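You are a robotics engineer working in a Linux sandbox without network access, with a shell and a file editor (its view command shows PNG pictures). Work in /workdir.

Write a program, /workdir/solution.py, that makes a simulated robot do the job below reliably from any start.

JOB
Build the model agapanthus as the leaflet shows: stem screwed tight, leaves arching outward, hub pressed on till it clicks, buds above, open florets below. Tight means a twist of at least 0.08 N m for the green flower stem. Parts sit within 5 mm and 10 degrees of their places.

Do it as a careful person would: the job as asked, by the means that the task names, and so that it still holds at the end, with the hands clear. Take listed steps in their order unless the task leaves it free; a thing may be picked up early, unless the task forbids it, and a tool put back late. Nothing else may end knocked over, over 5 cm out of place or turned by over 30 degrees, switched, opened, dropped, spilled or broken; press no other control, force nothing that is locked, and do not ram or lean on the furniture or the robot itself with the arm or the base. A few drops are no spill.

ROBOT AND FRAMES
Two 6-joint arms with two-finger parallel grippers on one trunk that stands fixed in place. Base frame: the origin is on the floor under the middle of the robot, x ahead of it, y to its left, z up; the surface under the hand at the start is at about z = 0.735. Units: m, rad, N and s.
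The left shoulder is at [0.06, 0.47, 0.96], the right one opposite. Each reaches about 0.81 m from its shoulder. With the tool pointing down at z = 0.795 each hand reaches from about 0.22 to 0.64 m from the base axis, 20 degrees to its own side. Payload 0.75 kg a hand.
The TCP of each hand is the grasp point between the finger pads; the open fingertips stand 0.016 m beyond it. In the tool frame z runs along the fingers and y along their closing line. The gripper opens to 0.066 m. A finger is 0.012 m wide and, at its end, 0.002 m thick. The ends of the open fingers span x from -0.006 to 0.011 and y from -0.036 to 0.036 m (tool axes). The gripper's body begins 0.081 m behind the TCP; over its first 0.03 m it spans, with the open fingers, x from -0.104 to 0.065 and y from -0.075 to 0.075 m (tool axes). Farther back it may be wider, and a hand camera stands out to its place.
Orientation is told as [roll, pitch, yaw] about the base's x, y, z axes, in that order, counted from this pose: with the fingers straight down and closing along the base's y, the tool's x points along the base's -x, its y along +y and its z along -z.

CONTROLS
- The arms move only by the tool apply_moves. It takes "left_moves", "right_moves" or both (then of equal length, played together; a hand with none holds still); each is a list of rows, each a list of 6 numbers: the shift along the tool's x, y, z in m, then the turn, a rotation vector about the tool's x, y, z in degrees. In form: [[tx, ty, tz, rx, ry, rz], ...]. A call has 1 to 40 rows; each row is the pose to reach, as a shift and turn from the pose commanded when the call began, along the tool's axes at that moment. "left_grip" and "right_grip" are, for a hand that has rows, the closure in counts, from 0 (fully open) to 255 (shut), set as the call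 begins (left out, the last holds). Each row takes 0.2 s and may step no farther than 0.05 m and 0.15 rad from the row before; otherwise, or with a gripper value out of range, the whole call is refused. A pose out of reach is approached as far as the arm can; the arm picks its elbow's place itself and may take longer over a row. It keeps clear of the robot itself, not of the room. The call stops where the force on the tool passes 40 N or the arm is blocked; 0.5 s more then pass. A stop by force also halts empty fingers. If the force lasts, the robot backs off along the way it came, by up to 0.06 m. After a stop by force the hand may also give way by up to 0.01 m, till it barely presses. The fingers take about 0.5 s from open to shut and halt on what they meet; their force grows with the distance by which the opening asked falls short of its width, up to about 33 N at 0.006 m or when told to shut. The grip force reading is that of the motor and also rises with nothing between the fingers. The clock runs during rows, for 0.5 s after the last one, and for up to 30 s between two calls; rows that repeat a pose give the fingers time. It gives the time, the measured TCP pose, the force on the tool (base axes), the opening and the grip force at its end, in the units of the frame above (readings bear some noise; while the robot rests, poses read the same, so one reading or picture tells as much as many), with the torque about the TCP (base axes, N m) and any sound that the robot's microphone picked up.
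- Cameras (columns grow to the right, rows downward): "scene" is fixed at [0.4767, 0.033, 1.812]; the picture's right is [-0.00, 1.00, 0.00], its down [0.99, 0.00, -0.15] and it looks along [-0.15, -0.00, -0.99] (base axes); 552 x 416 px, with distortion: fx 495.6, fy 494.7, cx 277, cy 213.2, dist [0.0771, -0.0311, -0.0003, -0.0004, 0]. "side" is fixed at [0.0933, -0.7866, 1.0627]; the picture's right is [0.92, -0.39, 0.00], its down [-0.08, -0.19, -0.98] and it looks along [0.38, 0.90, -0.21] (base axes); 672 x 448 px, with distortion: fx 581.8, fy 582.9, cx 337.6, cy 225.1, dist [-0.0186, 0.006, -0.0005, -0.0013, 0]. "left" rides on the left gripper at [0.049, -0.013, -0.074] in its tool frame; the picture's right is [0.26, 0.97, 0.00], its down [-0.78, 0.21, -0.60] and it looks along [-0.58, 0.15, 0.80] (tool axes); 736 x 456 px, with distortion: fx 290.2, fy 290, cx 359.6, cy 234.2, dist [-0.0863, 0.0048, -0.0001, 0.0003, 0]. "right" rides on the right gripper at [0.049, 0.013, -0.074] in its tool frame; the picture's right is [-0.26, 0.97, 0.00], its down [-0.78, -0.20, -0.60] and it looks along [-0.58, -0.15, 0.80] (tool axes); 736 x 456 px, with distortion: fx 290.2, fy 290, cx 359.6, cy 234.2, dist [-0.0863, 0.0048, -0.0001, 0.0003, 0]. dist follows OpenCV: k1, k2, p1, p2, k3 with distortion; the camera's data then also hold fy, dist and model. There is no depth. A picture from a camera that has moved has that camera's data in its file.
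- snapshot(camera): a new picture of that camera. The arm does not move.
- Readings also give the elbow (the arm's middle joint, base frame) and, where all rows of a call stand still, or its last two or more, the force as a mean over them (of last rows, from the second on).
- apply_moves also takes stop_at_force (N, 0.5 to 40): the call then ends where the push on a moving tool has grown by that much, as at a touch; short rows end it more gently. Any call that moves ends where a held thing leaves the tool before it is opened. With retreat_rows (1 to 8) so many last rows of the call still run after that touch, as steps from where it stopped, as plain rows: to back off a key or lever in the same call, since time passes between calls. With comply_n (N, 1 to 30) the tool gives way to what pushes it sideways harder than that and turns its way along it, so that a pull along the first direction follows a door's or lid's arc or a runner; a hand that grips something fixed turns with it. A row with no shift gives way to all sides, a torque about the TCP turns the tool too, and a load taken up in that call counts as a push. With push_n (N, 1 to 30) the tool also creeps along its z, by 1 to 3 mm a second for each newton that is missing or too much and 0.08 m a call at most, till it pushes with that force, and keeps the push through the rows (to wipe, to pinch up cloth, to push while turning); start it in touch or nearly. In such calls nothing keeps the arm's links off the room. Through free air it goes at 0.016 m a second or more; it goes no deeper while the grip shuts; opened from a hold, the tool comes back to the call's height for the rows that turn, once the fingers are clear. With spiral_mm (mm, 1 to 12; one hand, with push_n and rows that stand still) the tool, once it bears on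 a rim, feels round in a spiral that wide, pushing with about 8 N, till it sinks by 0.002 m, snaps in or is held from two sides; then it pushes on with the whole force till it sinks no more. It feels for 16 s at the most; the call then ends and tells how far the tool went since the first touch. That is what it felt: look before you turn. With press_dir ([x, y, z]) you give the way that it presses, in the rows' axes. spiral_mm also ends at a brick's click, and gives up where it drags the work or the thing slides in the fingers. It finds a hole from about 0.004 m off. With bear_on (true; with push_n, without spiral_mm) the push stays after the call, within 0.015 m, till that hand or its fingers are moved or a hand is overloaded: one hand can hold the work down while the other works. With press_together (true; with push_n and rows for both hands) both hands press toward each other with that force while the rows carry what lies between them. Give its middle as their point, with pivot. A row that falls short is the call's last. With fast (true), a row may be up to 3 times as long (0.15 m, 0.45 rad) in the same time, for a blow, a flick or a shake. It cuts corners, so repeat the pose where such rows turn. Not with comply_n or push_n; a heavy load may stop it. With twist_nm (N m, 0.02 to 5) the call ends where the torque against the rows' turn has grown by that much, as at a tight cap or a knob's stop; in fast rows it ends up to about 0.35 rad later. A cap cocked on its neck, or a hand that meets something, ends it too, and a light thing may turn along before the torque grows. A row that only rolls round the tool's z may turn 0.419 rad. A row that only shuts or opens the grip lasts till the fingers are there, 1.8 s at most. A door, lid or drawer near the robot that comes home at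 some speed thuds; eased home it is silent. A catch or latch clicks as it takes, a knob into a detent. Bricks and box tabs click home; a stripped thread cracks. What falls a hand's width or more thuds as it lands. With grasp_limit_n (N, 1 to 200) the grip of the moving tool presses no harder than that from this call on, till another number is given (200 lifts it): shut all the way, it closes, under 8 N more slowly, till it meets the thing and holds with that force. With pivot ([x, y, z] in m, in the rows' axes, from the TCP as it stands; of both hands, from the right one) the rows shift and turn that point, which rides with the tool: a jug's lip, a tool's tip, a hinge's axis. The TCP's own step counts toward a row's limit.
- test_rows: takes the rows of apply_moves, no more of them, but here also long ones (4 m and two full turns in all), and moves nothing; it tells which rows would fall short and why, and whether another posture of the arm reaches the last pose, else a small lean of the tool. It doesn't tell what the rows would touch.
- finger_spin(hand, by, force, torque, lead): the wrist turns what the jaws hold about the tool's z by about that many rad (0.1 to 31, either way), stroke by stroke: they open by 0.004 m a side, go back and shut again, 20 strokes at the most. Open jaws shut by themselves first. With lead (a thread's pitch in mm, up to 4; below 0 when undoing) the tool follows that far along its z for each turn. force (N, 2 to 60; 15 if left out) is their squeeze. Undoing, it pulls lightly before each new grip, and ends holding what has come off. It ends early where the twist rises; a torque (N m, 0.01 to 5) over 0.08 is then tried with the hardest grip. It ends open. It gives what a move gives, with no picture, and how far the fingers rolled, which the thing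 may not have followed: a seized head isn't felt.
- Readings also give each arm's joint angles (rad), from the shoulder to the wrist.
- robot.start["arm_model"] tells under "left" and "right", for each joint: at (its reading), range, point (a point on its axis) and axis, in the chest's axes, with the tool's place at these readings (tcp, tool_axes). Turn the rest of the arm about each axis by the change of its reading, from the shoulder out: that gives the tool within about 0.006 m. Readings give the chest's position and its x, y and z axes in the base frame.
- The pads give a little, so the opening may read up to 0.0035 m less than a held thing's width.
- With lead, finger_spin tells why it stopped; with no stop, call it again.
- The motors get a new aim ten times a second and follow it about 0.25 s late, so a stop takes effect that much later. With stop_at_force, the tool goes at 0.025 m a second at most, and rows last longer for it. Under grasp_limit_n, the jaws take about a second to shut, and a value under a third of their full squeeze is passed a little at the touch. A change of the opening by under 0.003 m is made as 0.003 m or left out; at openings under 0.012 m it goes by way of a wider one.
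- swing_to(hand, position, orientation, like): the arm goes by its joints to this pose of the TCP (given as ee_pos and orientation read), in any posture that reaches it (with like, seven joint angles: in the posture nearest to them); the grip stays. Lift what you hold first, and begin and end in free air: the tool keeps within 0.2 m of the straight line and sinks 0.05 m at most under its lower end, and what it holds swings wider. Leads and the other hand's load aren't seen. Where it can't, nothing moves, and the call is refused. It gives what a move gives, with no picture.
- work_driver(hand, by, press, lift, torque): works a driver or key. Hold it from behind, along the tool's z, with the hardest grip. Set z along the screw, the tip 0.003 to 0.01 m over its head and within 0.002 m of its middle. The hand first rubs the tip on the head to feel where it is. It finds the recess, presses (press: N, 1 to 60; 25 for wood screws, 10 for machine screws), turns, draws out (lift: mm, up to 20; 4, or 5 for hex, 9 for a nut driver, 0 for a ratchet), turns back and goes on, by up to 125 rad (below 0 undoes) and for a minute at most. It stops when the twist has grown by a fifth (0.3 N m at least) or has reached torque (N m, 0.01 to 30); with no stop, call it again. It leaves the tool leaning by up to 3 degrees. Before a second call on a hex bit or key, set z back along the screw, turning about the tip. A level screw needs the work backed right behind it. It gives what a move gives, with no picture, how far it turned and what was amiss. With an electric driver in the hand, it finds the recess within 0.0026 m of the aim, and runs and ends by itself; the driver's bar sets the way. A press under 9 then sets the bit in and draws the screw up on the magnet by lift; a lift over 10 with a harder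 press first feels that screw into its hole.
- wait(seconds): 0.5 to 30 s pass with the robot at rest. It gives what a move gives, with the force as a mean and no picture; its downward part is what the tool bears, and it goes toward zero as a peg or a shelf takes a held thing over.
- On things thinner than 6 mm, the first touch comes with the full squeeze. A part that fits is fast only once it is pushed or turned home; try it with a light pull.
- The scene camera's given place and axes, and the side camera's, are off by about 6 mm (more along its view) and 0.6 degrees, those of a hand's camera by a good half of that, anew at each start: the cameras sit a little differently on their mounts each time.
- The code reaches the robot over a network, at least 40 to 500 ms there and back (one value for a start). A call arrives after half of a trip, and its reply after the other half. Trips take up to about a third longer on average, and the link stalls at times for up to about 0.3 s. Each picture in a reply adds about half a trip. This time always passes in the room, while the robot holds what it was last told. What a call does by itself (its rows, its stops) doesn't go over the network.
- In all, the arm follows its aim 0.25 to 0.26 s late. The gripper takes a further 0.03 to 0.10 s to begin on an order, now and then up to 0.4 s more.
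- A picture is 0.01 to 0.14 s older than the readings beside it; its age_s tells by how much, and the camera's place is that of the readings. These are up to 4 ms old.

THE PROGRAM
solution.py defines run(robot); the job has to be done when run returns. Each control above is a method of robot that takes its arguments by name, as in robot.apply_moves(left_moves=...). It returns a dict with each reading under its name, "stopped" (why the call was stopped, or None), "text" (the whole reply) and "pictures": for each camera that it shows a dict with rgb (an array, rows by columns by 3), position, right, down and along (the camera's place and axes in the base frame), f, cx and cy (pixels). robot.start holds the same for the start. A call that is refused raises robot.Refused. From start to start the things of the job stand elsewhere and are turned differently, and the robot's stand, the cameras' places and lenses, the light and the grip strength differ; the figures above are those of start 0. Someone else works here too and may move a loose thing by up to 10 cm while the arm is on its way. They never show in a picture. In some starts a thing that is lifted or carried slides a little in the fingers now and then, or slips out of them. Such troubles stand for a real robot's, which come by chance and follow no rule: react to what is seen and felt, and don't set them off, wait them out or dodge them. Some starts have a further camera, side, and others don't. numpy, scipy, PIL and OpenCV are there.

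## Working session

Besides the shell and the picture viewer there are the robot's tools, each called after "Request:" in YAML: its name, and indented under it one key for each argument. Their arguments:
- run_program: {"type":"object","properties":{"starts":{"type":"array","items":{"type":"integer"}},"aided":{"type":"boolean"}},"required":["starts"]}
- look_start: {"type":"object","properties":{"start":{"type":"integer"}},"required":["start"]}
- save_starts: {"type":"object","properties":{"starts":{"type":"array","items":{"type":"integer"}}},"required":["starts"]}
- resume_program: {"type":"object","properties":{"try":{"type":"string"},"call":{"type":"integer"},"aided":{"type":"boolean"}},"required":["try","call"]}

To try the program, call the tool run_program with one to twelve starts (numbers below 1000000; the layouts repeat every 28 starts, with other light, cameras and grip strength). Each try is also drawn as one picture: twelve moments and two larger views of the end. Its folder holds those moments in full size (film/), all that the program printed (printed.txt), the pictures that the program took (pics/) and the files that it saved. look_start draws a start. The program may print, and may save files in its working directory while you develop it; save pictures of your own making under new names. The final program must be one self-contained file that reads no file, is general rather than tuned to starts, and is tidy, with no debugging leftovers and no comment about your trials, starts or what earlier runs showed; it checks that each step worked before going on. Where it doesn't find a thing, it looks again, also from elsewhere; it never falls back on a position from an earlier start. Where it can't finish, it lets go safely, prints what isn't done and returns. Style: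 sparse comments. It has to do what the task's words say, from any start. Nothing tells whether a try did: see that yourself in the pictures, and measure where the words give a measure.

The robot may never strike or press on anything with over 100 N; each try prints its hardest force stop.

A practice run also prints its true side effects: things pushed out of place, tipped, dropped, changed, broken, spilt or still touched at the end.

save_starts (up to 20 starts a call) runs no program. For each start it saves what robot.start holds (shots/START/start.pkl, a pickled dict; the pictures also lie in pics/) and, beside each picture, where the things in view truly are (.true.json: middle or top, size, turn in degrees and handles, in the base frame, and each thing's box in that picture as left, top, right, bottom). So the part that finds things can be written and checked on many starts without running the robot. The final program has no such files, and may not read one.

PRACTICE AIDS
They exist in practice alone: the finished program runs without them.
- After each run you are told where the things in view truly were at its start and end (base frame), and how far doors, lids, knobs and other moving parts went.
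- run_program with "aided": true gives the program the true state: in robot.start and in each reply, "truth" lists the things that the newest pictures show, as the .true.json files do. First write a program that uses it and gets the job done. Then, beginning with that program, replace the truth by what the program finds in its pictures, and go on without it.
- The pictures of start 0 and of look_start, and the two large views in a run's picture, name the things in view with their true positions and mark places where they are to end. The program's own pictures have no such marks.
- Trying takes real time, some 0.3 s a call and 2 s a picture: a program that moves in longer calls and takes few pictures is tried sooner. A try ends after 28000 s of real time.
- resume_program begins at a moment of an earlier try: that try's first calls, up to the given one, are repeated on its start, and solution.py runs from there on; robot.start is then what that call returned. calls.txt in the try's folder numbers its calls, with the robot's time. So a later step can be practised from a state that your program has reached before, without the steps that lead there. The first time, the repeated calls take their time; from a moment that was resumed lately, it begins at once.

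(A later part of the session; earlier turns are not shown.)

```bash
cd /workdir && cat src/70_task.py
```

```text
# ----------------------------------------------------------------- the job

ORDER = (STEM, LEAF, HUB, BUD, FLORET)


    """A part that is needed is nowhere to be found."""


class Builder:
    """Goes through the leaflet's steps, and checks and mends the work as it goes."""

    def __init__(self, place):
        self.place, self.body, self.arms = place, place.body, place.arms
        self.handler = Handler(place)
        self.planner = self.handler.planner
        self.plinth, stem, hub = map(place.one, (PLINTH, STEM, HUB))
        in_line_with_a_leaf = spin(np.radians(np.arange(0, 360, 18)))
        self.seats = [
            Seat(STEM, self.plinth, ON_STUD, 0.0111, tight=0.0036),
            *[Seat(LEAF, self.plinth, slot @ shift(-0.0146 * EZ), 0.016, play=0.06) for slot in SLOTS],
            Seat(HUB, stem, ON_SPIGOT @ in_line_with_a_leaf, 0.011, tight=0.001),
            *[Seat(kind, hub, tube @ shift(0.0137 * EZ), 0.0133, play=0.11)
              for kind, tubes in ((BUD, BUD_TUBES), (FLORET, FLORET_TUBES)) for tube in tubes]]
        self.fasteners, self.fastened, self.site = {STEM: self.screw, HUB: self.press}, set(), np.zeros(3)

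    def done(self, seat):
        return seat.part and (seat.kind not in self.fasteners or seat in self.fastened)

    def vacate(self, seat):
        for other in self.seats:
            if other.part and other.base is seat.part:
                self.vacate(other)
        self.place.forget(seat.part)
        seat.vacate()

    def loose(self, *kinds):
        return [thing for thing in self.place.things if thing.kind in kinds and thing not in self.plinth.stack]

    def model_at(self, T, kinds=ORDER):
        """Points on the finished model, if its plinth had the pose T."""
        bases = {PLINTH: [T], STEM: [T @ ON_STUD], HUB: T @ ON_STUD @ ON_SPIGOT @ spin(np.radians([0, 36]))}
        return cloud_of([(seat.kind.mesh, base @ seat.local[0]) for seat in self.seats if seat.kind in kinds for base in bases[seat.base.kind]])

    def sites(self, movable):
        """Moves that bring the plinth within reach and clear of the rest, best first, each with the parts in its way."""
        bench, T = self.place.one(BENCH), self.plinth.T
        moves = grid(np.arange(-24, 10), np.arange(-20, 21), (0,)) / 100
        spots, ways = T[:3, 3] + moves, np.linspace(0, moves @ T[:3, :2], 16, axis=1)

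        def hindrance(things):
            gaps = cKDTree(carry(inv(T), cloud_of(standing(things)))[::3, :2]).query(ways, p=np.inf)[0] - 0.055
            return gaps.min(1) < np.minimum(gaps[:, 0] - 0.001, 0.012), 4 * ramp(gaps[:, -1], 0.11, 0) ** 2

        by_the_rack, other = (norm(spots[:, :2] - shoulder(hand)[:2], axis=1)
                              for hand in sorted(HANDS, key=lambda hand: norm(shoulder(hand) - self.place.one(RACK).centre)))
        near, far = np.sort([by_the_rack, other], 0)
        to_leaflet = -carry(inv(bench.T), spots)[:, 0]
        blocked, costs = hindrance(set(self.place.things) - {bench, *self.plinth.stack, *movable})
        costs += (4 * norm(moves, axis=1) + 0.5 * moves.any(1) + 12 * ramp(near, 0.5, 0.6) ** 2 + 20 * (near > 0.545)
                  + 3 * ramp(far, 0.6, 0.8) ** 2 + 2 * ramp(by_the_rack, 0.54, 0.62) + 4 * ramp(spots[:, 0], 0.37, 0.48) ** 2
                  + 3 * ramp(to_leaflet, 0.25, 0.12) ** 2 + ramp(to_leaflet, 0.22, 0.27))
        in_the_way = {}
        for thing in movable:
            in_the_way[thing], crowding = hindrance([thing])
            costs += np.minimum(crowding + 9 * in_the_way[thing], 5 if thing.kind is HUB else 2)
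        for k in np.argsort(costs):
            if not blocked[k] and to_leaflet[k] < 0.265:
                yield moves[k], [thing for thing in movable if in_the_way[thing][k]]

    def arrange(self):
        """Slides the plinth to where the hands can work all round it, and lays aside the parts that it would hem in."""
        if norm(self.plinth.T[:3, 3] - self.site) < 0.03:
            return
        movable = [thing for thing in self.loose(*ORDER) if not (thing.holder or at_home(thing)) and self.planner.takings(thing)]
        handle, grips = (self.seats[0].part, COLLAR) if self.seats[0].part else (self.plinth, STUD)
        for move, in_the_way in itertools.islice(self.sites(movable), 0, 40, 4):
            if (visits := self.planner.takings(handle, grips, np.linspace(0, move, 4)[1:], self.plinth.stack)) or not move.any():
                break
        else:
            raise Blocked('the plinth cannot be brought within reach')
        track = shift(np.linspace(0, move, 4)) @ self.plinth.T
        for thing in movable:
            if thing in in_the_way or not self.planner.takings(thing, more=[self.model_at(track[-1], (STEM, *ORDER[:ORDER.index(thing.kind)]))]):
                self.handler.take(thing, self.planner.taking(thing))
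                self.handler.put_down(self.arms[thing.holder], [self.model_at(track[-1]), *carry(track, PLINTH.mesh.skin)])
                self.place.review()
        if move.any():
            arm, grip = visits[0].arm, visits[0].grip
            self.place.park(arm.other)
            self.handler.approach(arm, handle, grip)
            self.handler.close(arm, handle, grip)
            self.plinth.move(shift(arm.drag(move)) @ self.plinth.T)
            self.handler.release(arm)
            self.handler.measure({self.plinth: STANDING}, self.body.look(arm.hand))
        self.site = self.plinth.T[:3, 3]

    def screw(self, seat):
        """Runs the stem down by its shaft till the fingers slip, then tightens it by its wider collar."""
        stem, handler = seat.part, self.handler
        visit = self.planner.taking(stem, SHAFT)
        arm, heights, twists = visit.arm, [np.inf, np.inf], [0]
        handler.watch(arm, stem.T, visit.postures[::2])
        handler.approach(arm, stem, visit.grip)
        arm.hold = visit.grip
        while True:
            arm.grip(visit.grip.opening)
            arm.roll(-2.8 - SIDE[arm.hand] * arm.q[5], seat.T[:3, 3])
            handler.measure({stem: LOOSE, self.plinth: STANDING}, self.body.look(*HANDS))
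            heights.append(seat.offset(stem.T)[1])
            if not seat.holds(stem):
                raise Lost(stem)
            if heights[-1] > heights[-3] - 0.0005 or heights[-1] < 0.0007 and np.mean(twists) > 0.08:
                break
            arm.reach(pose(arm.tool[:3, :3], carry(seat.T @ visit.grip.tool, PAD) + heights[-1] * EZ) @ shift(-PAD), 0.0015)
            handler.close(arm, stem, visit.grip)
            centre, twists = carry(arm.tool, PAD), []
            for _ in range(4):
                arm.roll(1.4, centre, force=-EZ)
                twists.append(-arm.torque @ arm.tool[:3, 2])
        handler.release(arm)
        if heights[-1] > 0.001:
            raise Failure('the stem does not run down its thread')
        visit = self.planner.taking(stem, COLLAR)
        handler.approach(visit.arm, stem, visit.grip)
        handler.close(visit.arm, stem, visit.grip)
        for tool in stem.T @ spin(-np.arange(0.1, 0.45, 0.1)) @ inv(stem.T) @ visit.arm.tool:
            visit.arm.step(tool)
        handler.release(visit.arm)
        stem.move(seat.T)

    def press(self, seat):
        """Pushes on the top of the hub with shut fingers, harder and harder, till it clicks."""
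        hub, visit = seat.part, self.planner.taking(seat.part, CROWN)
        arm = visit.arm
        self.handler.watch(arm, hub.T @ shift(0.03 * EZ), visit.postures)
        self.handler.approach(arm, hub, visit.grip, self.body.look(arm.other.hand), short=0.004)
        arm.hold = visit.grip
        for force in (3, 8, 13, 17, 21, 25, 29):
            arm.step(hub.T @ visit.grip.tool, 0.002, force=-force * EZ)
            if self.body.clicked:
                break
        self.handler.release(arm)
        if not self.body.clicked:
            raise Failure('the hub did not click')

    def lay_aside(self, unless=None):
        for arm in self.arms.values():
            if arm.load and arm.load.kind is not unless:
                self.handler.put_down(arm, [self.model_at(self.plinth.T)])
                self.place.review()

    def fetch(self, seat):
        """Brings a part to a seat: the one in hand, one that is in the seat's way, or else the handiest."""
        loose = self.loose(seat.kind)
        if not loose:
            raise Failure('no %s is at hand' % seat.name)
        loose = [thing for thing in loose if thing.holder] or [thing for thing in loose if norm(seat.offset(thing.T)[:2]) < 0.02] or loose
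        thing, step = self.planner.plan(loose, seat)
        if step:
            self.handler.bring(thing, seat, step)
            return thing
        if not loose[0].holder:
            self.unblock(self.place.rng.choice(loose))
        raise Blocked('no %s could be brought to its seat' % seat.name)

    def unblock(self, thing):
        """Picks up a part that is of no use as it lies, or else one that is in its way, or else pushes it along."""
        for part in sorted(self.loose(*ORDER), key=lambda part: norm(part.centre - thing.centre)):
            if norm(part.centre - thing.centre) < 0.06 and not at_home(part) and (visits := self.planner.takings(part)):
                return self.handler.take(part, visits[0])
        if not at_home(thing):
            self.handler.shove(thing)

    def install(self, seat):
        searches = itertools.count()
        while not (seat.part or self.loose(seat.kind)):
            if next(searches) == 3:
                raise Gone
            self.place.review()
        for other in self.seats:
            for thing in self.loose(other.kind):
                if not other.part and not thing.holder and other.base in self.plinth.stack and other.holds(thing):
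                    other.fill(thing)
        self.lay_aside(unless=None if seat.part else seat.kind)
        self.arrange()
        if not seat.part:
            self.fastened.discard(seat)
            self.body.clicked = False
            seat.fill(self.fetch(seat))
        if not self.done(seat):
            self.fasteners[seat.kind](seat)
            self.fastened.add(seat)

    def inspect(self):
        """Looks at the model from both sides, and frees the seats whose parts don't sit in them."""
        centres, views = np.array([thing.centre for thing in self.plinth.stack]), []
        for arm in self.arms.values():
            for _ in range(0 if arm.load else 2):
                views += self.place.peek(arm, (centres.min(0) + centres.max(0)) / 2, (0.26, 0.34), 0.3, [view.T for view in views])
        if len(views) < 2:
            raise Blocked('the model cannot be looked at')
        self.handler.measure({self.plinth: STANDING}, views)
        for seat in self.seats:
            if seat.part and not self.handler.sits(seat, seat.part, views):
                self.vacate(seat)
        if self.place.lost:
            self.place.review()

    def free_hands(self):
        """Opens and draws back hands that have lost their load or were closed on something else."""
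        for arm in self.arms.values():
            thing = arm.load
            if arm.hold and (not thing or arm.opening < SHUT):
                self.handler.release(arm)
                if thing:
                    self.place.forget(thing)

    def recover(self, troubles):
        self.body.call('wait', seconds=1.0)
        self.free_hands()
        *earlier, trouble = troubles
        doubted = [trouble.thing] if isinstance(trouble, Lost) and not trouble.thing.holder else []
        if isinstance(trouble, Blocked) or sum(str(other) == str(trouble) for other in earlier) % 2:
            self.lay_aside()
        if doubted or self.place.missing():
            self.place.review(doubted)
            self.inspect()

    def persist(self, step, *arguments, tries=6):
        """Tries a step till it works, putting things right in between."""
        troubles = []
        while len(troubles) < tries:
            try:
                if troubles:
                    self.recover(troubles)
                return step(*arguments)
            except Failure as failure:
                print('Setback:', failure)
                troubles.append(failure.with_traceback(None))
        with suppress(Failure):
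            self.free_hands()

    def due(self):
        """The unfinished seats of the leaflet's earliest unfinished step: the upright ones first, then from far to near."""
        seats = [seat for seat in self.seats if not self.done(seat)]
        return sorted((seat for seat in seats if seat.kind is seats[0].kind), key=lambda seat: (seat.T[2, 2] < 0.95, -seat.T[0, 3]))

    def build(self):
        rounds = Counter()
        while (seats := self.due()) and rounds[seats[0].kind] < 4:
            rounds[seats[0].kind] += 1
            for seat in seats:
                if all(self.done(other) for other in self.seats if ORDER.index(other.kind) < ORDER.index(seat.kind)):
                    self.persist(self.install, seat)
            self.persist(self.inspect, tries=3)

    def finish(self):
        for arm in self.arms.values():
            with suppress(Failure):
                if arm.load:
                    self.handler.put_down(arm)
        for arm in [*self.arms.values()] * 2:
            with suppress(Failure):
                self.place.park(arm)
        undone = [seat.name for seat in self.seats if not self.done(seat)]
        print('Not done: ' + ', '.join(undone) if undone else 'The agapanthus is built.')


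def run(robot):
    try:
        place = Workplace(Body(robot))
        place.survey()
        builder = Builder(place)
    except Failure as failure:
        print('Nothing is built:', failure)
        return
    with suppress(Gone):
        builder.build()
    builder.finish()
```

```bash
cd /workdir && cat src/55_survey.py src/58_planner.py
```

```text
# ------------------------------------------------------------------ survey

KIT = {BOARD: 1, RACK: 1, PLINTH: 1, STEM: 1, LEAF: 4, BUD: 6, HUB: 1, FLORET: 5}
STANDS = (BOARD, RACK, PLINTH)
HOMES = {STEM: (RACK, RACK_PEGS), LEAF: (RACK, RACK_SLOTS), BUD: (BOARD, BOARD_HOLES)}
PARKED = np.array([-0.15, -0.35, 1.75, 0, 1.35, 0])
PARKED_WITH_LOAD = np.array([0.45, 0.2, 1.35, 0, 1.35, 0])


class Workplace:
    """What is known about the things on the table, and the looking that keeps it up to date."""

    def __init__(self, body):
        self.body, self.rig, self.arms, self.rng = body, body.rig, body.arms, body.rng
        self.things, self.lost, self.to_wall = [], [], 0.115

    def all(self, kind):
        return [thing for thing in self.things if thing.kind is kind]

    def one(self, kind):
        if not self.all(kind):
            raise Failure('the %s was not found' % kind.name)
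        return self.all(kind)[0]

    def missing(self):
        return [kind for kind, count in KIT.items() if len(self.all(kind)) < count]

    def forget(self, thing):
        self.things = [other for other in self.things if other not in thing.stack]
        self.lost.append(thing)

    def add(self, found):
        """Takes note of a thing, which may be one that was lost. The wall lies behind it."""
        thing = min((thing for thing in self.lost if thing.kind is found.kind), key=lambda t: norm(t.centre - found.centre), default=found)
        if thing is not found:
            self.lost.remove(thing)
            turn = heading(thing.T) - heading(found.T)
            thing.move(found.T @ spin(turn - wrap(turn, np.pi / 2)) if thing.kind is PLINTH else found.T)
        self.things += thing.stack
        self.to_wall = max(self.to_wall, carry(inv(self.one(BENCH).T) @ thing.T, thing.mesh.skin)[:, 0].max())

    def room(self, arm=None, without=(), more=()):
        """The obstacles; for an arm, with the other arm among them. What is unknown is given a wide berth."""
        clouds = [carry(thing.T, thing.mesh.skin) for thing in self.things if not thing.holder and thing not in without]
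        if arm is not None:
            clouds.append(arm.other.cloud())
        if self.all(BENCH):
            clouds.append(carry(self.one(BENCH).T, WALL.skin + self.to_wall * EX))
        else:
            clouds.append(WALL.skin + [max(0.58, *(each.cloud()[:, 0].max() + 0.015 for each in self.arms.values())), 0, TABLE])
        floor = TABLE
        if not (self.all(PLINTH) and self.all(RACK)):
            floor = max([TABLE + 0.17] + [cloud_of(standing(thing.stack))[:, 2].max() for thing in self.lost])
        return Room(clouds + list(more), floor)

    def park(self, arm):
        goal = PARKED_WITH_LOAD if arm.load else PARKED
        if distance(arm.q, goal) > 0.03:
            arm.travel(goal, self.room(arm))

    def go(self, arm, postures):
        """Brings an arm to the first of some postures; tells whether the other arm had to give way."""
        postures = np.atleast_2d(postures)
        if Room([arm.other.cloud()], 0).arm_clearance(arm.calibration, postures, arm.balls()).min() > 0.012:
            with suppress(Blocked):
                arm.travel(postures[0], self.room(arm))
                return False
        self.park(arm.other)
        arm.travel(postures[0], self.room(arm))
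        return True

    def aim_camera(self, arm, points, distances, lowest, others, room, blockers, across=None):
        """Brings an arm's camera to where it sees some points, from another side than some other camera poses do."""
        middle = points.mean(0)
        sides = np.array([T[:3, 3] for T in others if norm(T[:3, 3] - middle) < distances[1] + 0.03] + [middle - EZ]) - middle
        q, cameras = viewpoints(arm.calibration, middle, distances, self.rng, 3000, lowest)
        sight = carry(inv(arm.calibration.camera(arm.q)), middle)
        if abs(sight[0]) < 0.4 * sight[2] and abs(sight[1] / sight[2] + 0.3) < 0.2:
            q, cameras = np.r_[q, [arm.q]], np.r_[cameras, [arm.calibration.camera(arm.q)]]
        rays, way = cameras[:, :3, 3] - middle, distance(q, arm.q)
        costs = 6 * norm(rays, axis=1) + 2 * ramp(angle(rays[:, None], sides).min(1), 0.8, 0) + 0.5 * way + 0.2 * (way > 0)
        if across is not None:
            costs += 0.8 / (0.25 + np.abs(unit(rays) @ across))
        ranking, some = np.argsort(costs + 9 * (arm.calibration.tool(q)[:, 2, 3] < TABLE + 0.08) * bool(self.missing())), []
        for batch in np.array_split(ranking, 1 + len(ranking) // 100):
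            if len(some) < 50 and len(batch):
                some += list(batch[room.arm_clearance(arm.calibration, q[batch], hand_balls(OPEN)) > 0.022])
        if not some:
            raise Blocked('the %s hand finds no place to look from' % arm.hand)
        backdrop = standing(thing for thing in self.things if thing.kind in (STEM, LEAF, BUD, FLORET))
        unclear = [4 * hidden(eye, points, blockers + hand_meshes(tool, OPEN)[:2]).mean() + hidden(eye, 2 * points - eye, backdrop).mean()
                   for eye, tool in zip(cameras[some, :3, 3], arm.calibration.tool(q[some]))]
        goal = q[some[np.argmin(costs[some] + unclear)]]
        if distance(goal, arm.q) > 0:
            self.go(arm, goal)
        arm.grip(OPEN)

    def peek(self, arm, target, distances, lowest, others=()):
        """A picture of the target, or none if it can't be had."""
        points = target + grid((-0.015, 0.015), (-0.015, 0.015), (0.01,))
        try:
            self.aim_camera(arm, points, distances, lowest, others, self.room(arm), standing(self.things) + arm.other.meshes(arm.other.q))
        except Blocked:
            return []
        return self.body.look(arm.hand)

    def close_ups(self, target, count, earlier=(), distances=(0.2, 0.32), lowest=0.45):
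        views = []
        for arm in sorted(self.arms.values(), key=lambda arm: norm(shoulder(arm.hand) - target)):
            for _ in range(0 if arm.load else count - len(views)):
                views += self.peek(arm, target, distances, lowest, [view.T for view in (*earlier, *views)])
        return views

    def tour(self, arm, targets, distances, count, lowest):
        """Pictures of the targets from postures that differ widely."""
        room = self.room(arm)
        q, _ = viewpoints(arm.calibration, targets, distances, self.rng, 4000, lowest)
        q = q[(np.abs(q[:, 3]) < 1.7) & (np.abs(q[:, 5]) < 2.3)][:300]
        q = q[room.arm_clearance(arm.calibration, q, arm.balls()) >= HORIZON - 1e-3]
        stops, views = list(q[spread_out(q * [3, 3, 3, 1, 2, 0.7], count)]) if len(q) else [], []
        while stops:
            with suppress(Failure):
                arm.travel(stops.pop(np.argmin(distance(np.array(stops), arm.q))), room)
                views += self.body.look(arm.hand)
        return views

    def calibrate(self):
        """Learns the arms' errors from pictures of the leaflet and the table; returns those pictures."""
        views, untied = [], set(HANDS)
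        for arm in self.arms.values():
            self.park(arm)
        for _ in range(3):
            for hand, arm in self.arms.items():
                tour = self.tour(arm, [0.62, 0.05, TABLE + 0.1], (0.24, 0.45), 8, 0.3)
                if hand in untied and len(tour) > 4 and fit_mount(self.rig, hand, tour):
                    untied.remove(hand)
                views += tour
                for x, y in ((0.45, 0.08), (0.58, 0.4), (0.35, 0.38)):
                    views += self.peek(arm, np.array([x, 0.07 - SIDE[hand] * y, TABLE]), (0.28, 0.36), 0.8, [arm.calibration.camera(arm.q)])
                self.park(arm)
            for view in views:
                view.refresh()
            landmarks = Landmarks(views)
            fitting = landmarks.adjust(self.rig)
            if all(sum(n >= 25 for n, view in zip(fitting, views) if view.name == hand) >= 6 for hand in HANDS):
                bench = find_bench(landmarks.points)
                if bench and not untied:
                    self.rig.keep()
                    self.things.append(bench)
                    return views
        raise Failure('the arms could not be calibrated')

    def confirm(self, thing, views, least, spread=LOOSE, reaches=(10, 5, 3, 2)):
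        """Whether the views show a thing about where it was; if so, its pose is brought up to date."""
        before = thing.T
        if settle(self.rig, thing, views, self.things, STANDING if thing.kind in STANDS else spread, reaches) > least:
            return True
        thing.move(before)
        return False

    def search(self, views):
        """Adds whatever is missing and shows in the views."""
        for ghost in [Thing(thing.kind, thing.T) for thing in self.lost]:
            if self.confirm(ghost, views, 0.6) and plausible(ghost, self.things):
                self.add(ghost)
        for kind in STANDS:
            if kind in self.missing() and (stand := find_stand(self.rig, kind, views, self.things)):
                self.add(stand)
        if not self.all(PLINTH):
            return
        for kind, (home, places) in HOMES.items():
            if kind in self.missing() and self.all(home):
                for part in find_at(self.rig, kind, self.one(home).T @ places, views, self.things)[:KIT[kind] - len(self.all(kind))]:
                    self.add(part)
        for kind in (FLORET, BUD, HUB, STEM, LEAF):
            while kind in self.missing() and (part := find_part(self.rig, kind, views, self.things, self.rng)):
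                self.add(part)

    def leads(self, views):
        """Places worth a closer look: odd patches of colour, where things went missing, and what the views leave out."""
        colours = Colours(views, self.things)
        for hue in dict.fromkeys(kind.hue for kind in self.missing() if kind not in STANDS and self.all(PLINTH)):
            yield from itertools.islice(colours.seeds(hue), 3)
        for thing in self.lost:
            yield np.r_[thing.centre[:2], TABLE + 0.01]
        spots = grid(np.arange(-0.34, 0.1, 0.02), np.arange(-0.47, 0.48, 0.02), (0.012,))
        spots = carry(self.one(BENCH).T, spots[(spots[:, 0] < -0.01) | (np.abs(spots[:, 1]) > 0.22)])
        stands = standing(thing for thing in self.things if thing.kind in STANDS)
        spots[hidden(np.array([0.45, 0, 9]), spots, stands), 2] += 0.035
        seen = sum(view.at(view.free, view.project(spots)) * ~hidden(view.T[:3, 3], spots, standing(self.things))
                   * (norm(spots - view.T[:3, 3], axis=1) < 0.42) for view in views)
        blind = spots[seen <= seen.min() + 1]
        yield from blind[np.argsort(-cKDTree(blind).query_ball_point(blind, 0.09, return_length=True))]

    def hunt(self, views):
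        """Looks from ever new places for what is missing."""
        visited = [np.zeros(3)]
        self.search(views)
        while self.missing() and len(visited) < 14:
            visited.append(next((lead for lead in self.leads(views) if norm(visited - lead, axis=1).min() > 0.05), visited[-1]))
            distances = (0.32, 0.45) if set(STANDS) & set(self.missing()) else (0.2, 0.32)
            views = views + self.close_ups(visited[-1], 2, views, distances)
            self.search(views)

    def review(self, doubted=()):
        """Looks again at everything around things that are lost or in doubt, and then for what is missing."""
        for arm in self.arms.values():
            with suppress(Blocked):
                self.park(arm)
        views, spots = self.body.look(*self.body.fixed), []
        for thing in [*doubted, *self.lost]:
            if all(norm(thing.centre[:2] - spot) > 0.1 for spot in spots):
                spots.append(thing.centre[:2])
                views += self.close_ups(np.r_[spots[-1], TABLE + 0.03], 3, distances=(0.3, 0.42), lowest=0.65)
        riders = [rider for thing in self.things for rider in thing.riders]
        for thing in self.things[1:]:
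            if not thing.holder and thing not in riders and any(norm(thing.centre[:2] - spot) < 0.15 for spot in spots):
                if not self.confirm(thing, views, 0.5):
                    self.forget(thing)
        self.hunt(views)

    def survey(self):
        views = self.calibrate() + self.body.look(*self.body.fixed)
        fit(self.rig, {self.one(BENCH): STANDING * [1, 1, 0.05, 0.3, 3, 1]}, views[::-2], [], (24, 12, 6, 4))
        self.things += filter(None, (find_stand(self.rig, kind, views, self.things) for kind in STANDS))
        fit(self.rig, dict.fromkeys(self.things[1:], STANDING), views, self.things, (4, 2), learn=True)
        self.rig.keep()
        for view in views:
            view.refresh()
        self.hunt(views)


# ---------------------------------------------------------------- planning

Meeting = namedtuple('Meeting', 'giver posture grip')
HANDOVER, DEAREST = 2.0, 16.0


def key_of(grip):
    return grip.tool.tobytes(), grip.opening


def at_home(thing):
    return thing.kind in HOMES and thing.T[2, 2] > 0.98


def way_out(thing):
    return thing.T[:3, 2] if thing.T[2, 3] > TABLE + 0.15 else EZ


class Planner:
    """Works out by which hands and grips a part can get to its seat."""

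    def __init__(self, place):
        self.place, self.arms = place, place.arms
        spots = carry(place.one(BENCH).T, place.rng.uniform([-0.27, -0.36, 0.07], [-0.07, 0.3, 0.42], (30000, 3)))
        tools = pose(Rotation.random(len(spots), place.rng).as_matrix(), spots)
        self.in_the_air, self.pairings, self.tried = {}, {}, Counter()
        for arm in self.arms.values():
            q, costs = effort(arm.calibration, tools[:, None] @ APPROACH[::2])
            good = (costs < 0.7) & (norm(spots - shoulder(OTHER[arm.hand]), axis=1) < 0.78)
            self.in_the_air[arm] = tools[good], q[good], costs[good] + 3 * (spots[good, 2] - TABLE)

    def takings(self, thing, grips=None, ways=(), along=(), more=()):
        """The visits by which a free hand gets hold of a thing, best first. Unless grips are given, it is to be lifted."""
        room = self.place.room(without=[thing, *along], more=more)
        if grips is None:
            grips = GRIPS[thing.kind] + ([] if at_home(thing) else PICKING_GRIPS.get(thing.kind, []))
            ways = np.outer((0.02, 0.04), way_out(thing))
        visits = [Visit(arm, room, grip, turned(thing.T, thing.kind), np.reshape(ways, (-1, 3)))
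                  for arm in self.arms.values() if not arm.load for grip in grips]
        for visit in visits:
            visit.cost += self.tried[thing, visit.arm, key_of(visit.pattern)]
        return sorted((visit for visit in visits if np.isfinite(visit.cost)), key=lambda visit: visit.cost + visit.grip.dislike)

    def taking(self, thing, grips=None, ways=()):
        for visit in self.takings(thing, grips, ways):
            return visit
        raise Blocked('no hand gets at the %s' % thing.kind.name)

    def partners(self, kind, held):
        """The grips that leave room for a hand that holds a part, each with its tool poses and how tight these are."""
        if key_of(held) not in self.pairings:
            hand = Room([cloud_of(hand_meshes(T, held.opening)) for T in APPROACH] + [cloud_of(hand_meshes(np.eye(4), held.width))], -1)
            self.pairings[key_of(held)] = partners = []
            for grip in GRIPS[kind]:
                tools = turned(np.eye(4), kind)[::2] @ grip.tool
                gaps = hand.clearance(inv(held.tool) @ tools[:, None] @ APPROACH, hand_balls(grip.opening)).min(1) - 0.003
                if gaps.max() > 0:
                    partners.append((grip, tools[gaps > 0], tightness(gaps[gaps > 0])))
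        return self.pairings[key_of(held)]

    def meeting(self, giver, room, kind, held, grip, tools, crowding):
        """Where the other hand can take over what the giver holds, or None."""
        taker, balls = giver.other, hand_balls(grip.opening)
        offered, postures, costs = self.in_the_air[giver]
        some = np.nonzero(room.tree.query(offered[:, :3, 3], distance_upper_bound=0.07)[0] > 0.06)[0][:8000 // len(tools)]
        runs, totals = effort(taker.calibration, (offered[some, None] @ inv(held.tool) @ tools)[:, :, None] @ APPROACH[::2])
        totals += costs[some, None] + crowding
        loaded = np.r_[hand_balls(held.opening), load_balls(kind, inv(held.tool))]
        for i, j in zip(*np.unravel_index(np.argsort(totals, None)[:min(80, np.isfinite(totals).sum())], totals.shape)):
            posture = postures[some[i]]
            if (room.arm_clearance(giver.calibration, posture, loaded).min() > 0.015
                    and room.arm_clearance(taker.calibration, runs[i, j], balls).min() > 0.015
                    and Room([cloud_of(giver.meshes(q)[3:]) for q in posture]).arm_clearance(taker.calibration, runs[i, j], balls).min() > 0.015):
                return Meeting(giver, posture[-1], grip._replace(tool=tools[j]))
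        return None

    def plan(self, things, seat):
        """Finds the cheapest chain of holds by which one of the things gets to a seat.

        Returns that thing and the chain's first step, a Visit or a Meeting; or else two Nones.
        """
        room = self.place.room(without=things if len(things) == 1 else ())
        ways = np.outer((seat.depth / 2, seat.depth + HOVER), seat.T[:3, 2])
        placings, reached, queue, numbers = {}, set(), [], itertools.count()

        def placing(arm, grip):
            if (arm, key_of(grip)) not in placings:
                placings[arm, key_of(grip)] = Visit(arm, room, grip, seat.poses, ways)
            return placings[arm, key_of(grip)]

        def offer(cost, arm, grip, *rest):
            to_come = min(placing(arm, grip).cost if grip.inserts else np.inf, HANDOVER + easiest)
            heapq.heappush(queue, (cost + to_come, next(numbers), cost, arm, grip, *rest))

        easiest = min(placing(arm, grip).cost + grip.dislike for arm in self.arms.values() for grip in GRIPS[seat.kind] if grip.inserts)
        for thing in things:
            if thing.holder:
                offer(0, self.arms[thing.holder], self.arms[thing.holder].hold._replace(tool=inv(thing.T)), thing, None, None)
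            for visit in () if thing.holder else self.takings(thing):
                offer(visit.cost + visit.grip.dislike, visit.arm, visit.pattern, thing, visit, None)
        best = DEAREST, None, None
        while queue and queue[0][0] < best[0]:
            cost, arm, grip, thing, first, passing = heapq.heappop(queue)[2:]
            if (arm, key_of(grip)) in reached:
                continue
            meeting = passing and self.meeting(arm.other, room, seat.kind, *passing)
            if meeting or not passing:
                reached.add((arm, key_of(grip)))
                if grip.inserts and cost + placing(arm, grip).cost < best[0]:
                    best = cost + placing(arm, grip).cost, thing, first or meeting or placing(arm, grip)
                for partner, tools, crowding in self.partners(seat.kind, grip) if cost + HANDOVER + easiest < best[0] else ():
                    offer(cost + HANDOVER + partner.dislike + crowding.min(), arm.other, partner,
                          thing, first or meeting, (grip, partner, tools, crowding))
        return best[1:]
```

```bash
cd /workdir && cat src/45_grips.py src/40_plan.py src/25_parts.py
```

```text
# ------------------------------------------------------------------- grips

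Grip = namedtuple('Grip', 'tool width opening force dislike inserts')
BACKS = np.array([0.036, 0.016, 0])
APPROACH = shift(-np.outer(BACKS, EZ))
HOVER = 0.016
GENTLY = 4
ACROSS = [sign * lean for sign in (1, -1) for lean in range(45, 136, 15)]


def pinches(at, width, leans, turns=(0,), dislike=0.0, play=10, force=200, within=np.eye(4), inserts=True):
    """Grips on a point of a part (mm), with the fingers leaning from its axis and turned about it (degrees).

    A positive lean puts the hand's camera on the side of the part's foot.
    """
    point = within @ shift(np.array(at) / 1000)
    return [Grip(point @ spin(np.radians(turn)) @ spin(np.radians(lean), 1) @ spin(np.pi, 0) @ shift(-PAD),
                 width / 1000, (width + play) / 1000, force, dislike, inserts) for lean in leans for turn in turns]


def fingertips(at, width, dislike, turns=(0,), back=2.5, within=np.eye(4), inserts=False):
    """Shallow grips, for a part that lies close to the table."""
    return [grip._replace(tool=grip.tool @ shift(-back / 1000 * EZ)) for lean in ACROSS
            for grip in pinches(at, width, (lean,), turns, dislike + abs(abs(lean) - 90) / 60, 5, 15, within, inserts and 45 < lean < 110)]


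def clear_of_part(kind, grips):
    part = Room([kind.mesh.skin], -1)
    return [grip for grip in grips if part.clearance(grip.tool @ APPROACH, hand_balls(grip.opening)).min() > -0.0003]


def on_blade(outward, height, slope):
    return shift(np.array([outward, 0, height]) / 1000) @ spin(np.radians(slope), 1)


GRIPS = {
    STEM: (pinches((0, 0, 120), 13.2, (0,)) + pinches((0, 0, 110), 13.2, (30, 50, 70, 90), dislike=0.3)
           + pinches((0, 0, 60), 13.2, (50, 70, 90), dislike=0.3)
           + pinches((0, 0, 55), 13.2, (-125, -90, -55, 110, 130), dislike=0.5, inserts=False)),
    LEAF: (pinches((0, 0, 32), 2.8, (55, 65, 80, 95), (90, 270))
           + pinches((2, 0, 46), 18.7, (20, 35, 50, 65), (0,), 0.3, force=GENTLY)
           + pinches((5.7, 0, 59), 20, (0, 15, 30, 45), (0, 180), 0.6, force=GENTLY)
           + pinches((17, 0, 76.6), 20, (0, 15, 30), (0, 180), 1.2, force=GENTLY)
           + pinches((0, 0, 0), 2.4, (55, 75, 95), (90, 270), 0.8, within=on_blade(11.3, 67.9, 33))
           + pinches((0, 0, 0), 2.2, (-90, 60, 90, 120), (90, 270), 0.5, within=on_blade(25.5, 82.5, 56), inserts=False)
           + pinches((0, 0, 28), 2.8, (-120, -90, -60, 120), (90, 270), 0.5, inserts=False)),
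    HUB: ([grip for tube in FLORET_TUBES for grip in pinches((0, 0, 24), 9.2, (-25, -10, 10, 30, 50), play=8, within=tube)]
          + pinches((0, 0, 6), 14.6, (110, 140, 180), range(0, 360, 36), 0.5, inserts=False)),
    BUD: (pinches((0, 0, 32), 4.4, (45, 55, 65, 80, 95)) + pinches((0, 0, 63), 13.7, (0, 25, 50, 75), dislike=0.8, force=15)
          + pinches((0, 0, 63), 13.7, (-120, -90, -60, 100, 125), dislike=0.8, force=15, inserts=False)),
    FLORET: (pinches((0, 0, 30), 4.5, (55, 65, 80, 95, 110), dislike=0.2, play=9)
             + pinches((0, 0, 51), 12.2, (80, 95, 110), dislike=0.6, force=15, play=9)
             + pinches((0, 0, 51), 12.2, (-130, -105, -80, 130), dislike=0.6, force=15, play=9, inserts=False)
             + pinches((0, 0, 30), 4.5, (-130, -95, -60, 130), dislike=0.6, play=9, inserts=False)
             + pinches((0, 0, 10), 4.5, (90, 135), dislike=1.0, play=9, inserts=False)),
}
PICKING_GRIPS = {
    STEM: fingertips((0, 0, 28), 13.2, 1.5) + fingertips((0, 0, 6.7), 24.8, 2),
    LEAF: (fingertips((0, 0, 30), 2.8, 1.5, (90, 270), 6) + fingertips((0, 0, 0), 2.2, 1.5, (90, 270), 6, on_blade(25.5, 82.5, 56))
           + [grip for at, width in (((0, 0, 22), 15.2), ((2, 0, 46), 18.7), ((11.3, 0, 67.9), 20), ((34, 0, 88.3), 18.1))
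              for grip in pinches(at, width, range(-165, 180, 30), (0, 180), 1.5, play=8, force=GENTLY, inserts=False)]),
    BUD: fingertips((0, 0, 63), 13.7, 1.2) + fingertips((0, 0, 35), 4.4, 1.5, inserts=True),
    FLORET: (fingertips((0, 0, 53), 12.4, 1.2, inserts=True) + fingertips((0, 0, 35), 4.5, 1.5, inserts=True)
             + fingertips((0, 0, 15), 4.5, 2)),
}
PICKING_GRIPS = {kind: clear_of_part(kind, grips) for kind, grips in PICKING_GRIPS.items()}
STUD = pinches((0, 0, 48), 5.9, (0, 15, 30, 45), range(0, 360, 15))
SHAFT = GRIPS[STEM][:1]
COLLAR = pinches((0, 0, 9), 24.8, (45, 55, 65), force=24)
CROWN = [grip for lean in (0, 10, 20) for grip in pinches((0, 0, 60), 0, (lean,), range(0, 360, 30), lean / 20, play=0)]


def effort(calibration, poses):
    """The joint angles for short runs of tool poses, and how awkward each run is."""
    q, stretch = calibration.joints(poses)
    ease = comfort(q, stretch).min(-1)
    usable = (ease > 0) & (np.ptp(q, axis=-2).max(-1) < 0.9)
    return q, np.where(usable, (1 - ease) ** 2 + 0.1 * np.abs(q[..., 0, 3::2]).sum(-1), np.inf)


def tightness(gaps):
    return np.where(gaps > 0, 3 * ramp(gaps, 0.009, 0) ** 2, np.inf)


def turned(T, kind):
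    """All poses that look the same as the poses T."""
    turns = spin(np.radians(np.arange(0, 360, 10 if kind.round else 360)))
    return (np.reshape(T, (-1, 1, 4, 4)) @ turns).reshape(-1, 4, 4)


class Visit:
    """The best way for a hand to come up to a part in one of some poses, and to shift it from there along `ways`."""

    def __init__(self, arm, room, grip, parts, ways):
        at = (parts @ grip.tool)[:, None]
        q, costs = effort(arm.calibration, np.concatenate([at @ APPROACH, shift(ways) @ at], 1))
        balls, checked = hand_balls(grip.opening, grip.width), np.isinf(costs)
        while not checked[costs.argmin()]:
            some = [n for n in np.argsort(costs) if not checked[n]][:4]
            gaps = room.clearance(at[some, 0], balls)
            if (gaps > 0).any():
                gaps[gaps > 0] = room.arm_clearance(arm.calibration, q[some][gaps > 0], balls).min(-1)
            costs[some] += tightness(gaps)
            checked[some] = True
        self.arm, self.pattern, self.choice = arm, grip, costs.argmin()
        self.cost, self.postures = costs.min(), q[self.choice]
        self.grip = grip._replace(tool=inv(parts[0]) @ at[self.choice, 0])


# ---------------------------------------------------- clearance and routes

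STAND = Mesh(block(-100, 195, -620, 620, 760, 840), *[block(-40, 150, y - 85, y + 85, 840, 985) for y in (-470, 470)], grain=0.015)
LEVERS = np.array([0.6, 0.6, 0.45, 0.2, 0.22, 0.12])
ROAMING = (-1, -1.2, 0.5, -3, 0.2, -3), (2, 1.15, 2.6, 3, 1.85, 3)
HORIZON = 0.03


class Failure(Exception):
    """A step didn't work out."""


class Blocked(Failure):
    """There is no free way."""


class Lost(Failure):
    def __init__(self, thing):
        super().__init__('the %s is not where it should be' % thing.kind.name)
        self.thing = thing


def comfort(q, stretch):
    """How far postures are from the arm's limits: positive if usable, 1 if well inside."""
    limits = np.minimum(q - Q_LOW, Q_HIGH - q).min(-1)
    return np.min([(limits - 0.1) / 0.25, (0.595 - stretch) / 0.03, (stretch - 0.22) / 0.05,
                   (q[..., 4] - 0.25) / 0.3, (1.85 - q[..., 4]) / 0.1, np.ones_like(stretch)], 0)


def distance(a, b):
    return norm((a - b) * LEVERS, axis=-1)


class Room:
    """Clouds of points that an arm has to keep clear of."""

    def __init__(self, clouds, floor=TABLE):
        self.tree = cKDTree(np.concatenate([STAND.skin, *clouds]), 32, balanced_tree=False)
        self.floor = floor

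    def gaps(self, centres, radii):
        gaps = np.minimum(centres[..., 2] - self.floor - radii, HORIZON)
        for group in (radii <= 0.016, radii > 0.016):
            if group.any():
                near = self.tree.query(centres[..., group, :], distance_upper_bound=HORIZON + radii[group].max())[0]
                gaps[..., group] = np.minimum(gaps[..., group], near - radii[group])
        return gaps

    def clearance(self, T, balls):
        return self.gaps(carry(T, balls[:, :3]), balls[:, 3]).min(-1)

    def arm_clearance(self, calibration, q, balls):
        tool, elbow, wrist = chain(calibration.hand, q + calibration.zeros)
        forearm = wrist[..., None, :] + np.linspace(0, 0.8, 6)[:, None] * (elbow - wrist)[..., None, :]
        return np.minimum(self.clearance(calibration.base @ tool, balls), self.gaps(forearm, np.full(6, 0.042)).min(-1))


class Route:
    """The search for an arm's way between two postures. The farther from both, the more clearance it keeps."""

    def __init__(self, room, calibration, ends, balls):
        self.room, self.calibration, self.ends, self.balls = room, calibration, np.array(ends), balls
        self.at_ends, self.tools, self.margin = self.gaps(self.ends), calibration.tool(self.ends), 0.018

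    def gaps(self, q):
        return self.room.arm_clearance(self.calibration, q, self.balls)

    @staticmethod
    def leg(a, b):
        return np.linspace(a, b, 2 + int(np.abs((b - a) * LEVERS).sum() / 0.014))[1:]

    def advance(self, a, b):
        """The posture b if the straight way to it is free, else one well before the obstacle."""
        way = self.leg(a, b)
        for first in range(0, len(way), 16):
            q = way[first:first + 16]
            away = norm(self.calibration.tool(q)[:, None, :3, 3] - self.tools[:, :3, 3], axis=2)
            blocked = self.gaps(q) < np.minimum((self.at_ends - 0.003 + 8 * self.margin * away).min(1), self.margin)
            if blocked.any():
                return np.r_[[a], way][int(0.6 * (first + blocked.argmax()))]
        return b

    def beside(self, q, rng):
        """A posture drawn back and up from q, or one anywhere around it."""
        T = shift(rng.random(3) ** 2 * [-0.06, 0, 0.2]) @ self.calibration.tool(q) @ shift(-0.1 * rng.random() * EZ)
        drawn, stretch = self.calibration.joints(T)
        if stretch > 0.6 or rng.random() < 0.4:
            drawn = q + rng.random() * (0.12 * rng.normal(size=6) / LEVERS - [0, 0.3, 0, 0, 0, 0])
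        return np.clip(drawn, *ROAMING)

    def corners(self, rng):
        """Grows ways from both ends till they meet."""
        trees = [[[end]] for end in self.ends]

        def grow(tree, q):
            way = min(tree, key=lambda way: distance(way[-1], q))
            tree.append(way + [self.advance(way[-1], q)])
            return tree[-1][-1]

        for attempt in range(240):
            self.margin = 0.018 if attempt < 80 else 0.008
            own, other = trees[attempt % 2], trees[1 - attempt % 2]
            q = grow(own, self.beside(own[rng.integers(len(own))][-1], rng)) if attempt else own[0][0]
            if grow(other, q) is q:
                return trees[0][-1] + trees[1][-1][-2::-1]
        raise Blocked('no free way for the %s arm' % self.calibration.hand)

    def path(self, rng):
        corners, legs = self.corners(rng), [self.ends[:1]]
        while len(corners) > 1:
            far = next((k for k in range(len(corners) - 1, 1, -1) if self.advance(corners[0], corners[k]) is corners[k]), 1)
            legs.append(self.leg(corners[0], corners[far]))
            corners = corners[far:]
        return np.concatenate(legs)

    def low_path(self, rng):
        """A path that is fit for carrying: short, low, and over the table."""
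        def toll(q):
            spots = self.calibration.tool(q)[:, :3, 3]
            risks = spots[:, 2] - TABLE + 3 * np.maximum(self.tools[:, 0, 3].min() - spots[:, 0], 0)
            return (norm(np.diff(spots, axis=0), axis=1) + 0.3 * distance(q[1:], q[:-1])) @ (risks[1:] + risks[:-1])

        paths = [self.path(rng)]
        with suppress(Blocked):
            paths.extend(self.path(rng) for _ in range(2))
        path = min(paths, key=lambda q: toll(q) + 0.01 * (self.gaps(q) < 0.016).sum())
        self.margin = 0.9 * HORIZON
        for _ in range(100):
            i, j = np.sort(rng.integers(-5, len(path) + 5, 2).clip(0, len(path) - 1))
            a, b, share = path[i], path[j], rng.random() ** 2
            via = share * path[(i + j) // 2] + (1 - share) * (a + b) / 2 + 0.03 * distance(a, b) * rng.normal(size=6) / LEVERS
            via = np.clip(via, *ROAMING)
            stretch = np.r_[[a], self.leg(a, via), self.leg(via, b)]
            if toll(stretch) < toll(path[i:j + 1]) - 0.002 and self.advance(a, via) is via and self.advance(via, b) is b:
                path = np.r_[path[:i], stretch, path[j + 1:]]
        return path


def viewpoints(calibration, targets, distances, rng, count=1500, lowest=0.15):
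    """Postures that show one of the targets in the free part of the hand's picture, and their cameras' poses."""
    height, turn = rng.uniform(lowest, 1, count), rng.uniform(0, 2 * np.pi, count)
    back = np.c_[np.sqrt(1 - height[:, None] ** 2) * np.c_[np.cos(turn), np.sin(turn)], height]
    eye = rng.choice(np.atleast_2d(targets), count) + rng.uniform(*distances, (count, 1)) * back
    sight = np.c_[rng.uniform(-0.3, 0.3, count), rng.uniform(-0.45, -0.25, count), np.ones(count)]
    camera = pose(frame(-back, rng.normal(size=(count, 3))) @ flipped(frame(sight, EX)), eye)
    q, stretch = calibration.joints(camera @ inv(calibration.mount))
    usable = comfort(q, stretch) > 0
    return q[usable], camera[usable]


# ------------------------------------------------------- the kit and the robot

class Kind:
    """A sort of thing. Its origin is the middle of its foot, and z points up its axis."""

    def __init__(self, name, *bodies, grain=0.003, round=False, centre=None):
        self.name, self.round = name, round
        self.mesh = Mesh(*bodies, grain=grain)
        self.centre = self.mesh.middle if centre is None else np.array(centre) / 1000

    @property
    def hue(self):
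        return list(self.mesh.probes)[-1]

    @cached_property
    def hull(self):
        return ConvexHull(self.mesh.triangles.reshape(-1, 3))

    def lowest(self, T):
        return carry(T, self.hull.points[self.hull.vertices])[..., 2].min(-1)

    @cached_property
    def rests(self):
        """Poses in which it could lie on the plane z = 0."""
        faces = np.unique(self.hull.equations.round(4), axis=0)
        height = -(faces[:, :3] @ self.centre + faces[:, 3])
        below = self.centre + height[:, None] * faces[:, :3]
        faces = faces[(below @ faces[:, :3].T + faces[:, 3]).max(1) < 0.001]
        return pose(flipped(frame(-faces[:, :3], [0.9, 0.3, 0.2])), -faces[:, 3:] * EZ)


class Thing:
    """A thing with its pose: in the room, or in the tool frame of the hand that holds it."""
    riders, squash = (), np.eye(4)

    def __init__(self, kind, T, holder=None):
        self.kind, self.mesh, self.T, self.holder = kind, kind.mesh, T, holder

    def seen_in(self, view):
        return view.stations[self.holder].tool @ self.T if self.holder else self.T

    def move(self, T, apart=()):
        for rider in self.riders:
            if rider not in apart:
                rider.move(T @ inv(self.T) @ rider.T, apart)
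        self.T = T

    def squeeze(self, share, tool=np.eye(4)):
        """Narrows its shape along the closing line of a hand."""
        squash = tool @ np.diag([1, share, 1, 1]) @ inv(tool)
        self.squash = inv(rigid(squash)) @ squash
        bodies = [(carry(self.squash, corners), faces, tone) for corners, faces, tone in self.kind.mesh.bodies]
        self.mesh = Mesh(*bodies) if share < 1 else self.kind.mesh

    def tool_for(self, grip):
        return rigid(self.squash @ grip.tool @ shift(PAD)) @ shift(-PAD)

    @property
    def stack(self):
        """It and all that is built onto it."""
        return [self] + [thing for rider in self.riders for thing in rider.stack]

    @property
    def centre(self):
        return carry(self.T, self.kind.centre)


def socket(tilt, turn):
    return shift(0.0275 * EZ) @ spin(np.radians(turn)) @ spin(np.radians(tilt), 1)


BUD_TUBES = [socket(0, 0)] + [socket(32, 36 + 72 * k) for k in range(5)]
FLORET_TUBES = [socket(62, 72 * k) for k in range(5)]
ON_STUD, ON_SPIGOT = shift(0.0405 * EZ), shift(0.1339 * EZ)
SLOTS = [spin(k * np.pi / 2) @ shift([0.032, 0, 0.0394]) for k in range(4)]
BOARD_HOLES = shift(np.delete(grid((-70, 0, 70), (-97.5, -32.5, 32.5, 97.5), (4,)), 8, 0) / 1000)
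RACK_SLOTS = shift(grid((-75, -25, 25, 75), (0,), (3.7,)) / 1000) @ spin(-np.pi / 2)
RACK_PEGS = shift(grid((55, -55), (58,), (3.8,)) / 1000)
LEAN = np.radians(15)

BENCH = Kind('bench', block(-350, 132, -484, 484, -20, 0), block(0, 4, -212, 212, 0, 303, 'grey', spin(LEAN, 1)),
             block(4, 6, -218, 218, 0, 308, None, spin(LEAN, 1)), block(15, 117, -560, 560, 485, 700), grain=0.012)
WALL = Mesh(block(0, 2, -800, 700, 0, 700), grain=0.012)
BOARD = Kind('bud board', block(-95, 95, -125, 125, 0, 24.6, 'wood'), grain=0.005)
RACK = Kind('leaf rack', block(-100, 100, -89.3, 15.4, 0, 23, 'wood'), block(-100, 100, 14.4, 85, 0, 3.5, 'wood'),
            *[lathe([(2.8, 0), (2.8, 10)], None, peg, 6) for peg in RACK_PEGS], grain=0.005)
PLINTH = Kind('plinth', block(-55, 55, -55, 55, 0, 23.3, 'grey'), block(-50, 50, -50, 50, 23.3, 39.4, 'grey'),
              lathe([(2.94, 38.4), (2.94, 49.1), (1.94, 51.6)], 'grey'),
              *[block(-1.95, 1.95, -7.6, 7.6, 0, 0.01, 'hole', slot) for slot in SLOTS], grain=0.004)
STEM = Kind('stem', lathe([(12.4, 0), (12.4, 13.4)], 'green'), lathe([(6.6, 12.4), (6.6, 134.5)], 'green', sides=16),
            lathe([(3.9, 133.5), (3.9, 142.4), (2.5, 145.2)], 'green'), round=True, centre=(0, 0, 58))
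LEAF = Kind('leaf', strap([(0, 0, 14, 2.85), (0, 20.9, 15, 2.85), (0.3, 39.3, 18, 2.7), (5.7, 59.1, 20, 2.5),
                           (16.9, 76.6, 20, 2.3), (34, 88.3, 18.1, 2.1), (53.2, 92, 13.1, 1.9), (70.7, 87.7, 2.5, 1.7)]),
            centre=(13, 0, 53))
HUB = Kind('hub', lathe([(7.3, 0), (7.3, 22.5)], 'green'),
           lathe([(13 * np.sin(a), 27.5 - 13 * np.cos(a)) for a in np.linspace(0.4, 2.2, 6)], 'green', sides=16),
           *[lathe([(4.6, 9), (4.6, 27), (3.7, 27), (2.5, 22), (0.1, 15)], 'green', T) for T in BUD_TUBES + FLORET_TUBES],
           centre=(0, 0, 31))
BUD = Kind('bud', lathe([(1.4, 0), (2.2, 2.5), (2.2, 40.6)], 'green'),
           lathe([(2.27, 37.6), (3.5, 44), (5.7, 52), (6.8, 60), (6.9, 67), (5.5, 73), (2.85, 76.5), (1.2, 77.5)], 'purple'),
           round=True, centre=(0, 0, 55))
FLORET = Kind('floret', lathe([(1.4, 0), (2.25, 2.5), (2.25, 39.8)], 'green'),
              lathe([(2.1, 37.8), (3.5, 40.8), (5.6, 46), (6.2, 53), (6.2, 60)], 'blue'),
              lathe([(7.5, 59), (11, 68), (18, 75)], 'ragged blue'), round=True, centre=(0, 0, 48))


def finger(*rings, tone=None, side=1, opening=0.0):
    return loft([(oblong(*ring) + EY * opening / 2) * [1, side, 1] for ring in rings], tone)


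PAD = np.array([0.003, 0, 0.01])
TIP, KNUCKLE = np.array([-1.45, 8.5, -0.1, 1.55, 15.2]), np.array([-19.2, 17.9, 4.9, 23.3, -33])
FINGER_ROOT = ((-20, 19, 4, 24, -31), (-24, 23, 4.5, 29, -37), (-28, 27, 5, 30, -47), (-24, 24, 6, 31, -75))
FINGERS = {side: Mesh(finger(TIP + [-1, 1, -0.2, 1, 1], *FINGER_ROOT, side=side), grain=0.005) for side in (1, -1)}
PALM = Mesh(block(-36, 29, -78, 78, -100, -76), block(29, 63, -27, 27, -90, -76), block(-114, -40, -25, 25, -135, -96),
            block(-40, 22, -27, 27, -132, -100), grain=0.008)
LINKS = [Mesh(block(-a, a, -a, a, -20, 1000 * length + b), grain=0.012)
         for a, b, length in ((36, 30, UPPER_ARM), (28, 20, FOREARM), (27, -130, HAND))]
FINGER_BALLS = packed(finger(*[TIP + share * (KNUCKLE - TIP) for share in (0, 0.08, 0.18, 0.32, 0.5, 0.72, 1)],
                             *FINGER_ROOT[2:])[0])
PALM_BALLS = np.concatenate([packed(body[0], 0.02) for body in PALM.bodies])


def hand_meshes(tool, opening):
    return [(mesh, tool @ shift(side * EY * opening / 2)) for side, mesh in FINGERS.items()] + [(PALM, tool)]


def arm_meshes(hand, q, tool, opening):
    """The (mesh, pose) pairs of an arm, fingers first."""
    joints = np.array([shoulder(hand), *chain(hand, q)[1:], tool[:3, 3]])
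    links = pose(frame(np.diff(joints, axis=0), [0.01, 0.02, 1]), joints[:3])
    return [*hand_meshes(tool, opening), *zip(LINKS, links)]


def cloud_of(meshes):
    return np.concatenate([carry(T, mesh.skin) for mesh, T in meshes])


def hand_balls(*openings):
    one = np.concatenate([FINGER_BALLS + [0, opening / 2, 0, 0] for opening in openings])
    return np.r_[one, one * [1, -1, 1, 1], PALM_BALLS, grid((0,), (0,), (-0.15, -0.175, -0.2), (0.037,))]


def load_balls(kind, T):
    points = kind.mesh.skin[np.unique(np.rint(kind.mesh.skin / 0.008), axis=0, return_index=True)[1]]
    return np.c_[carry(T, points), np.full(len(points), 0.002)]
```

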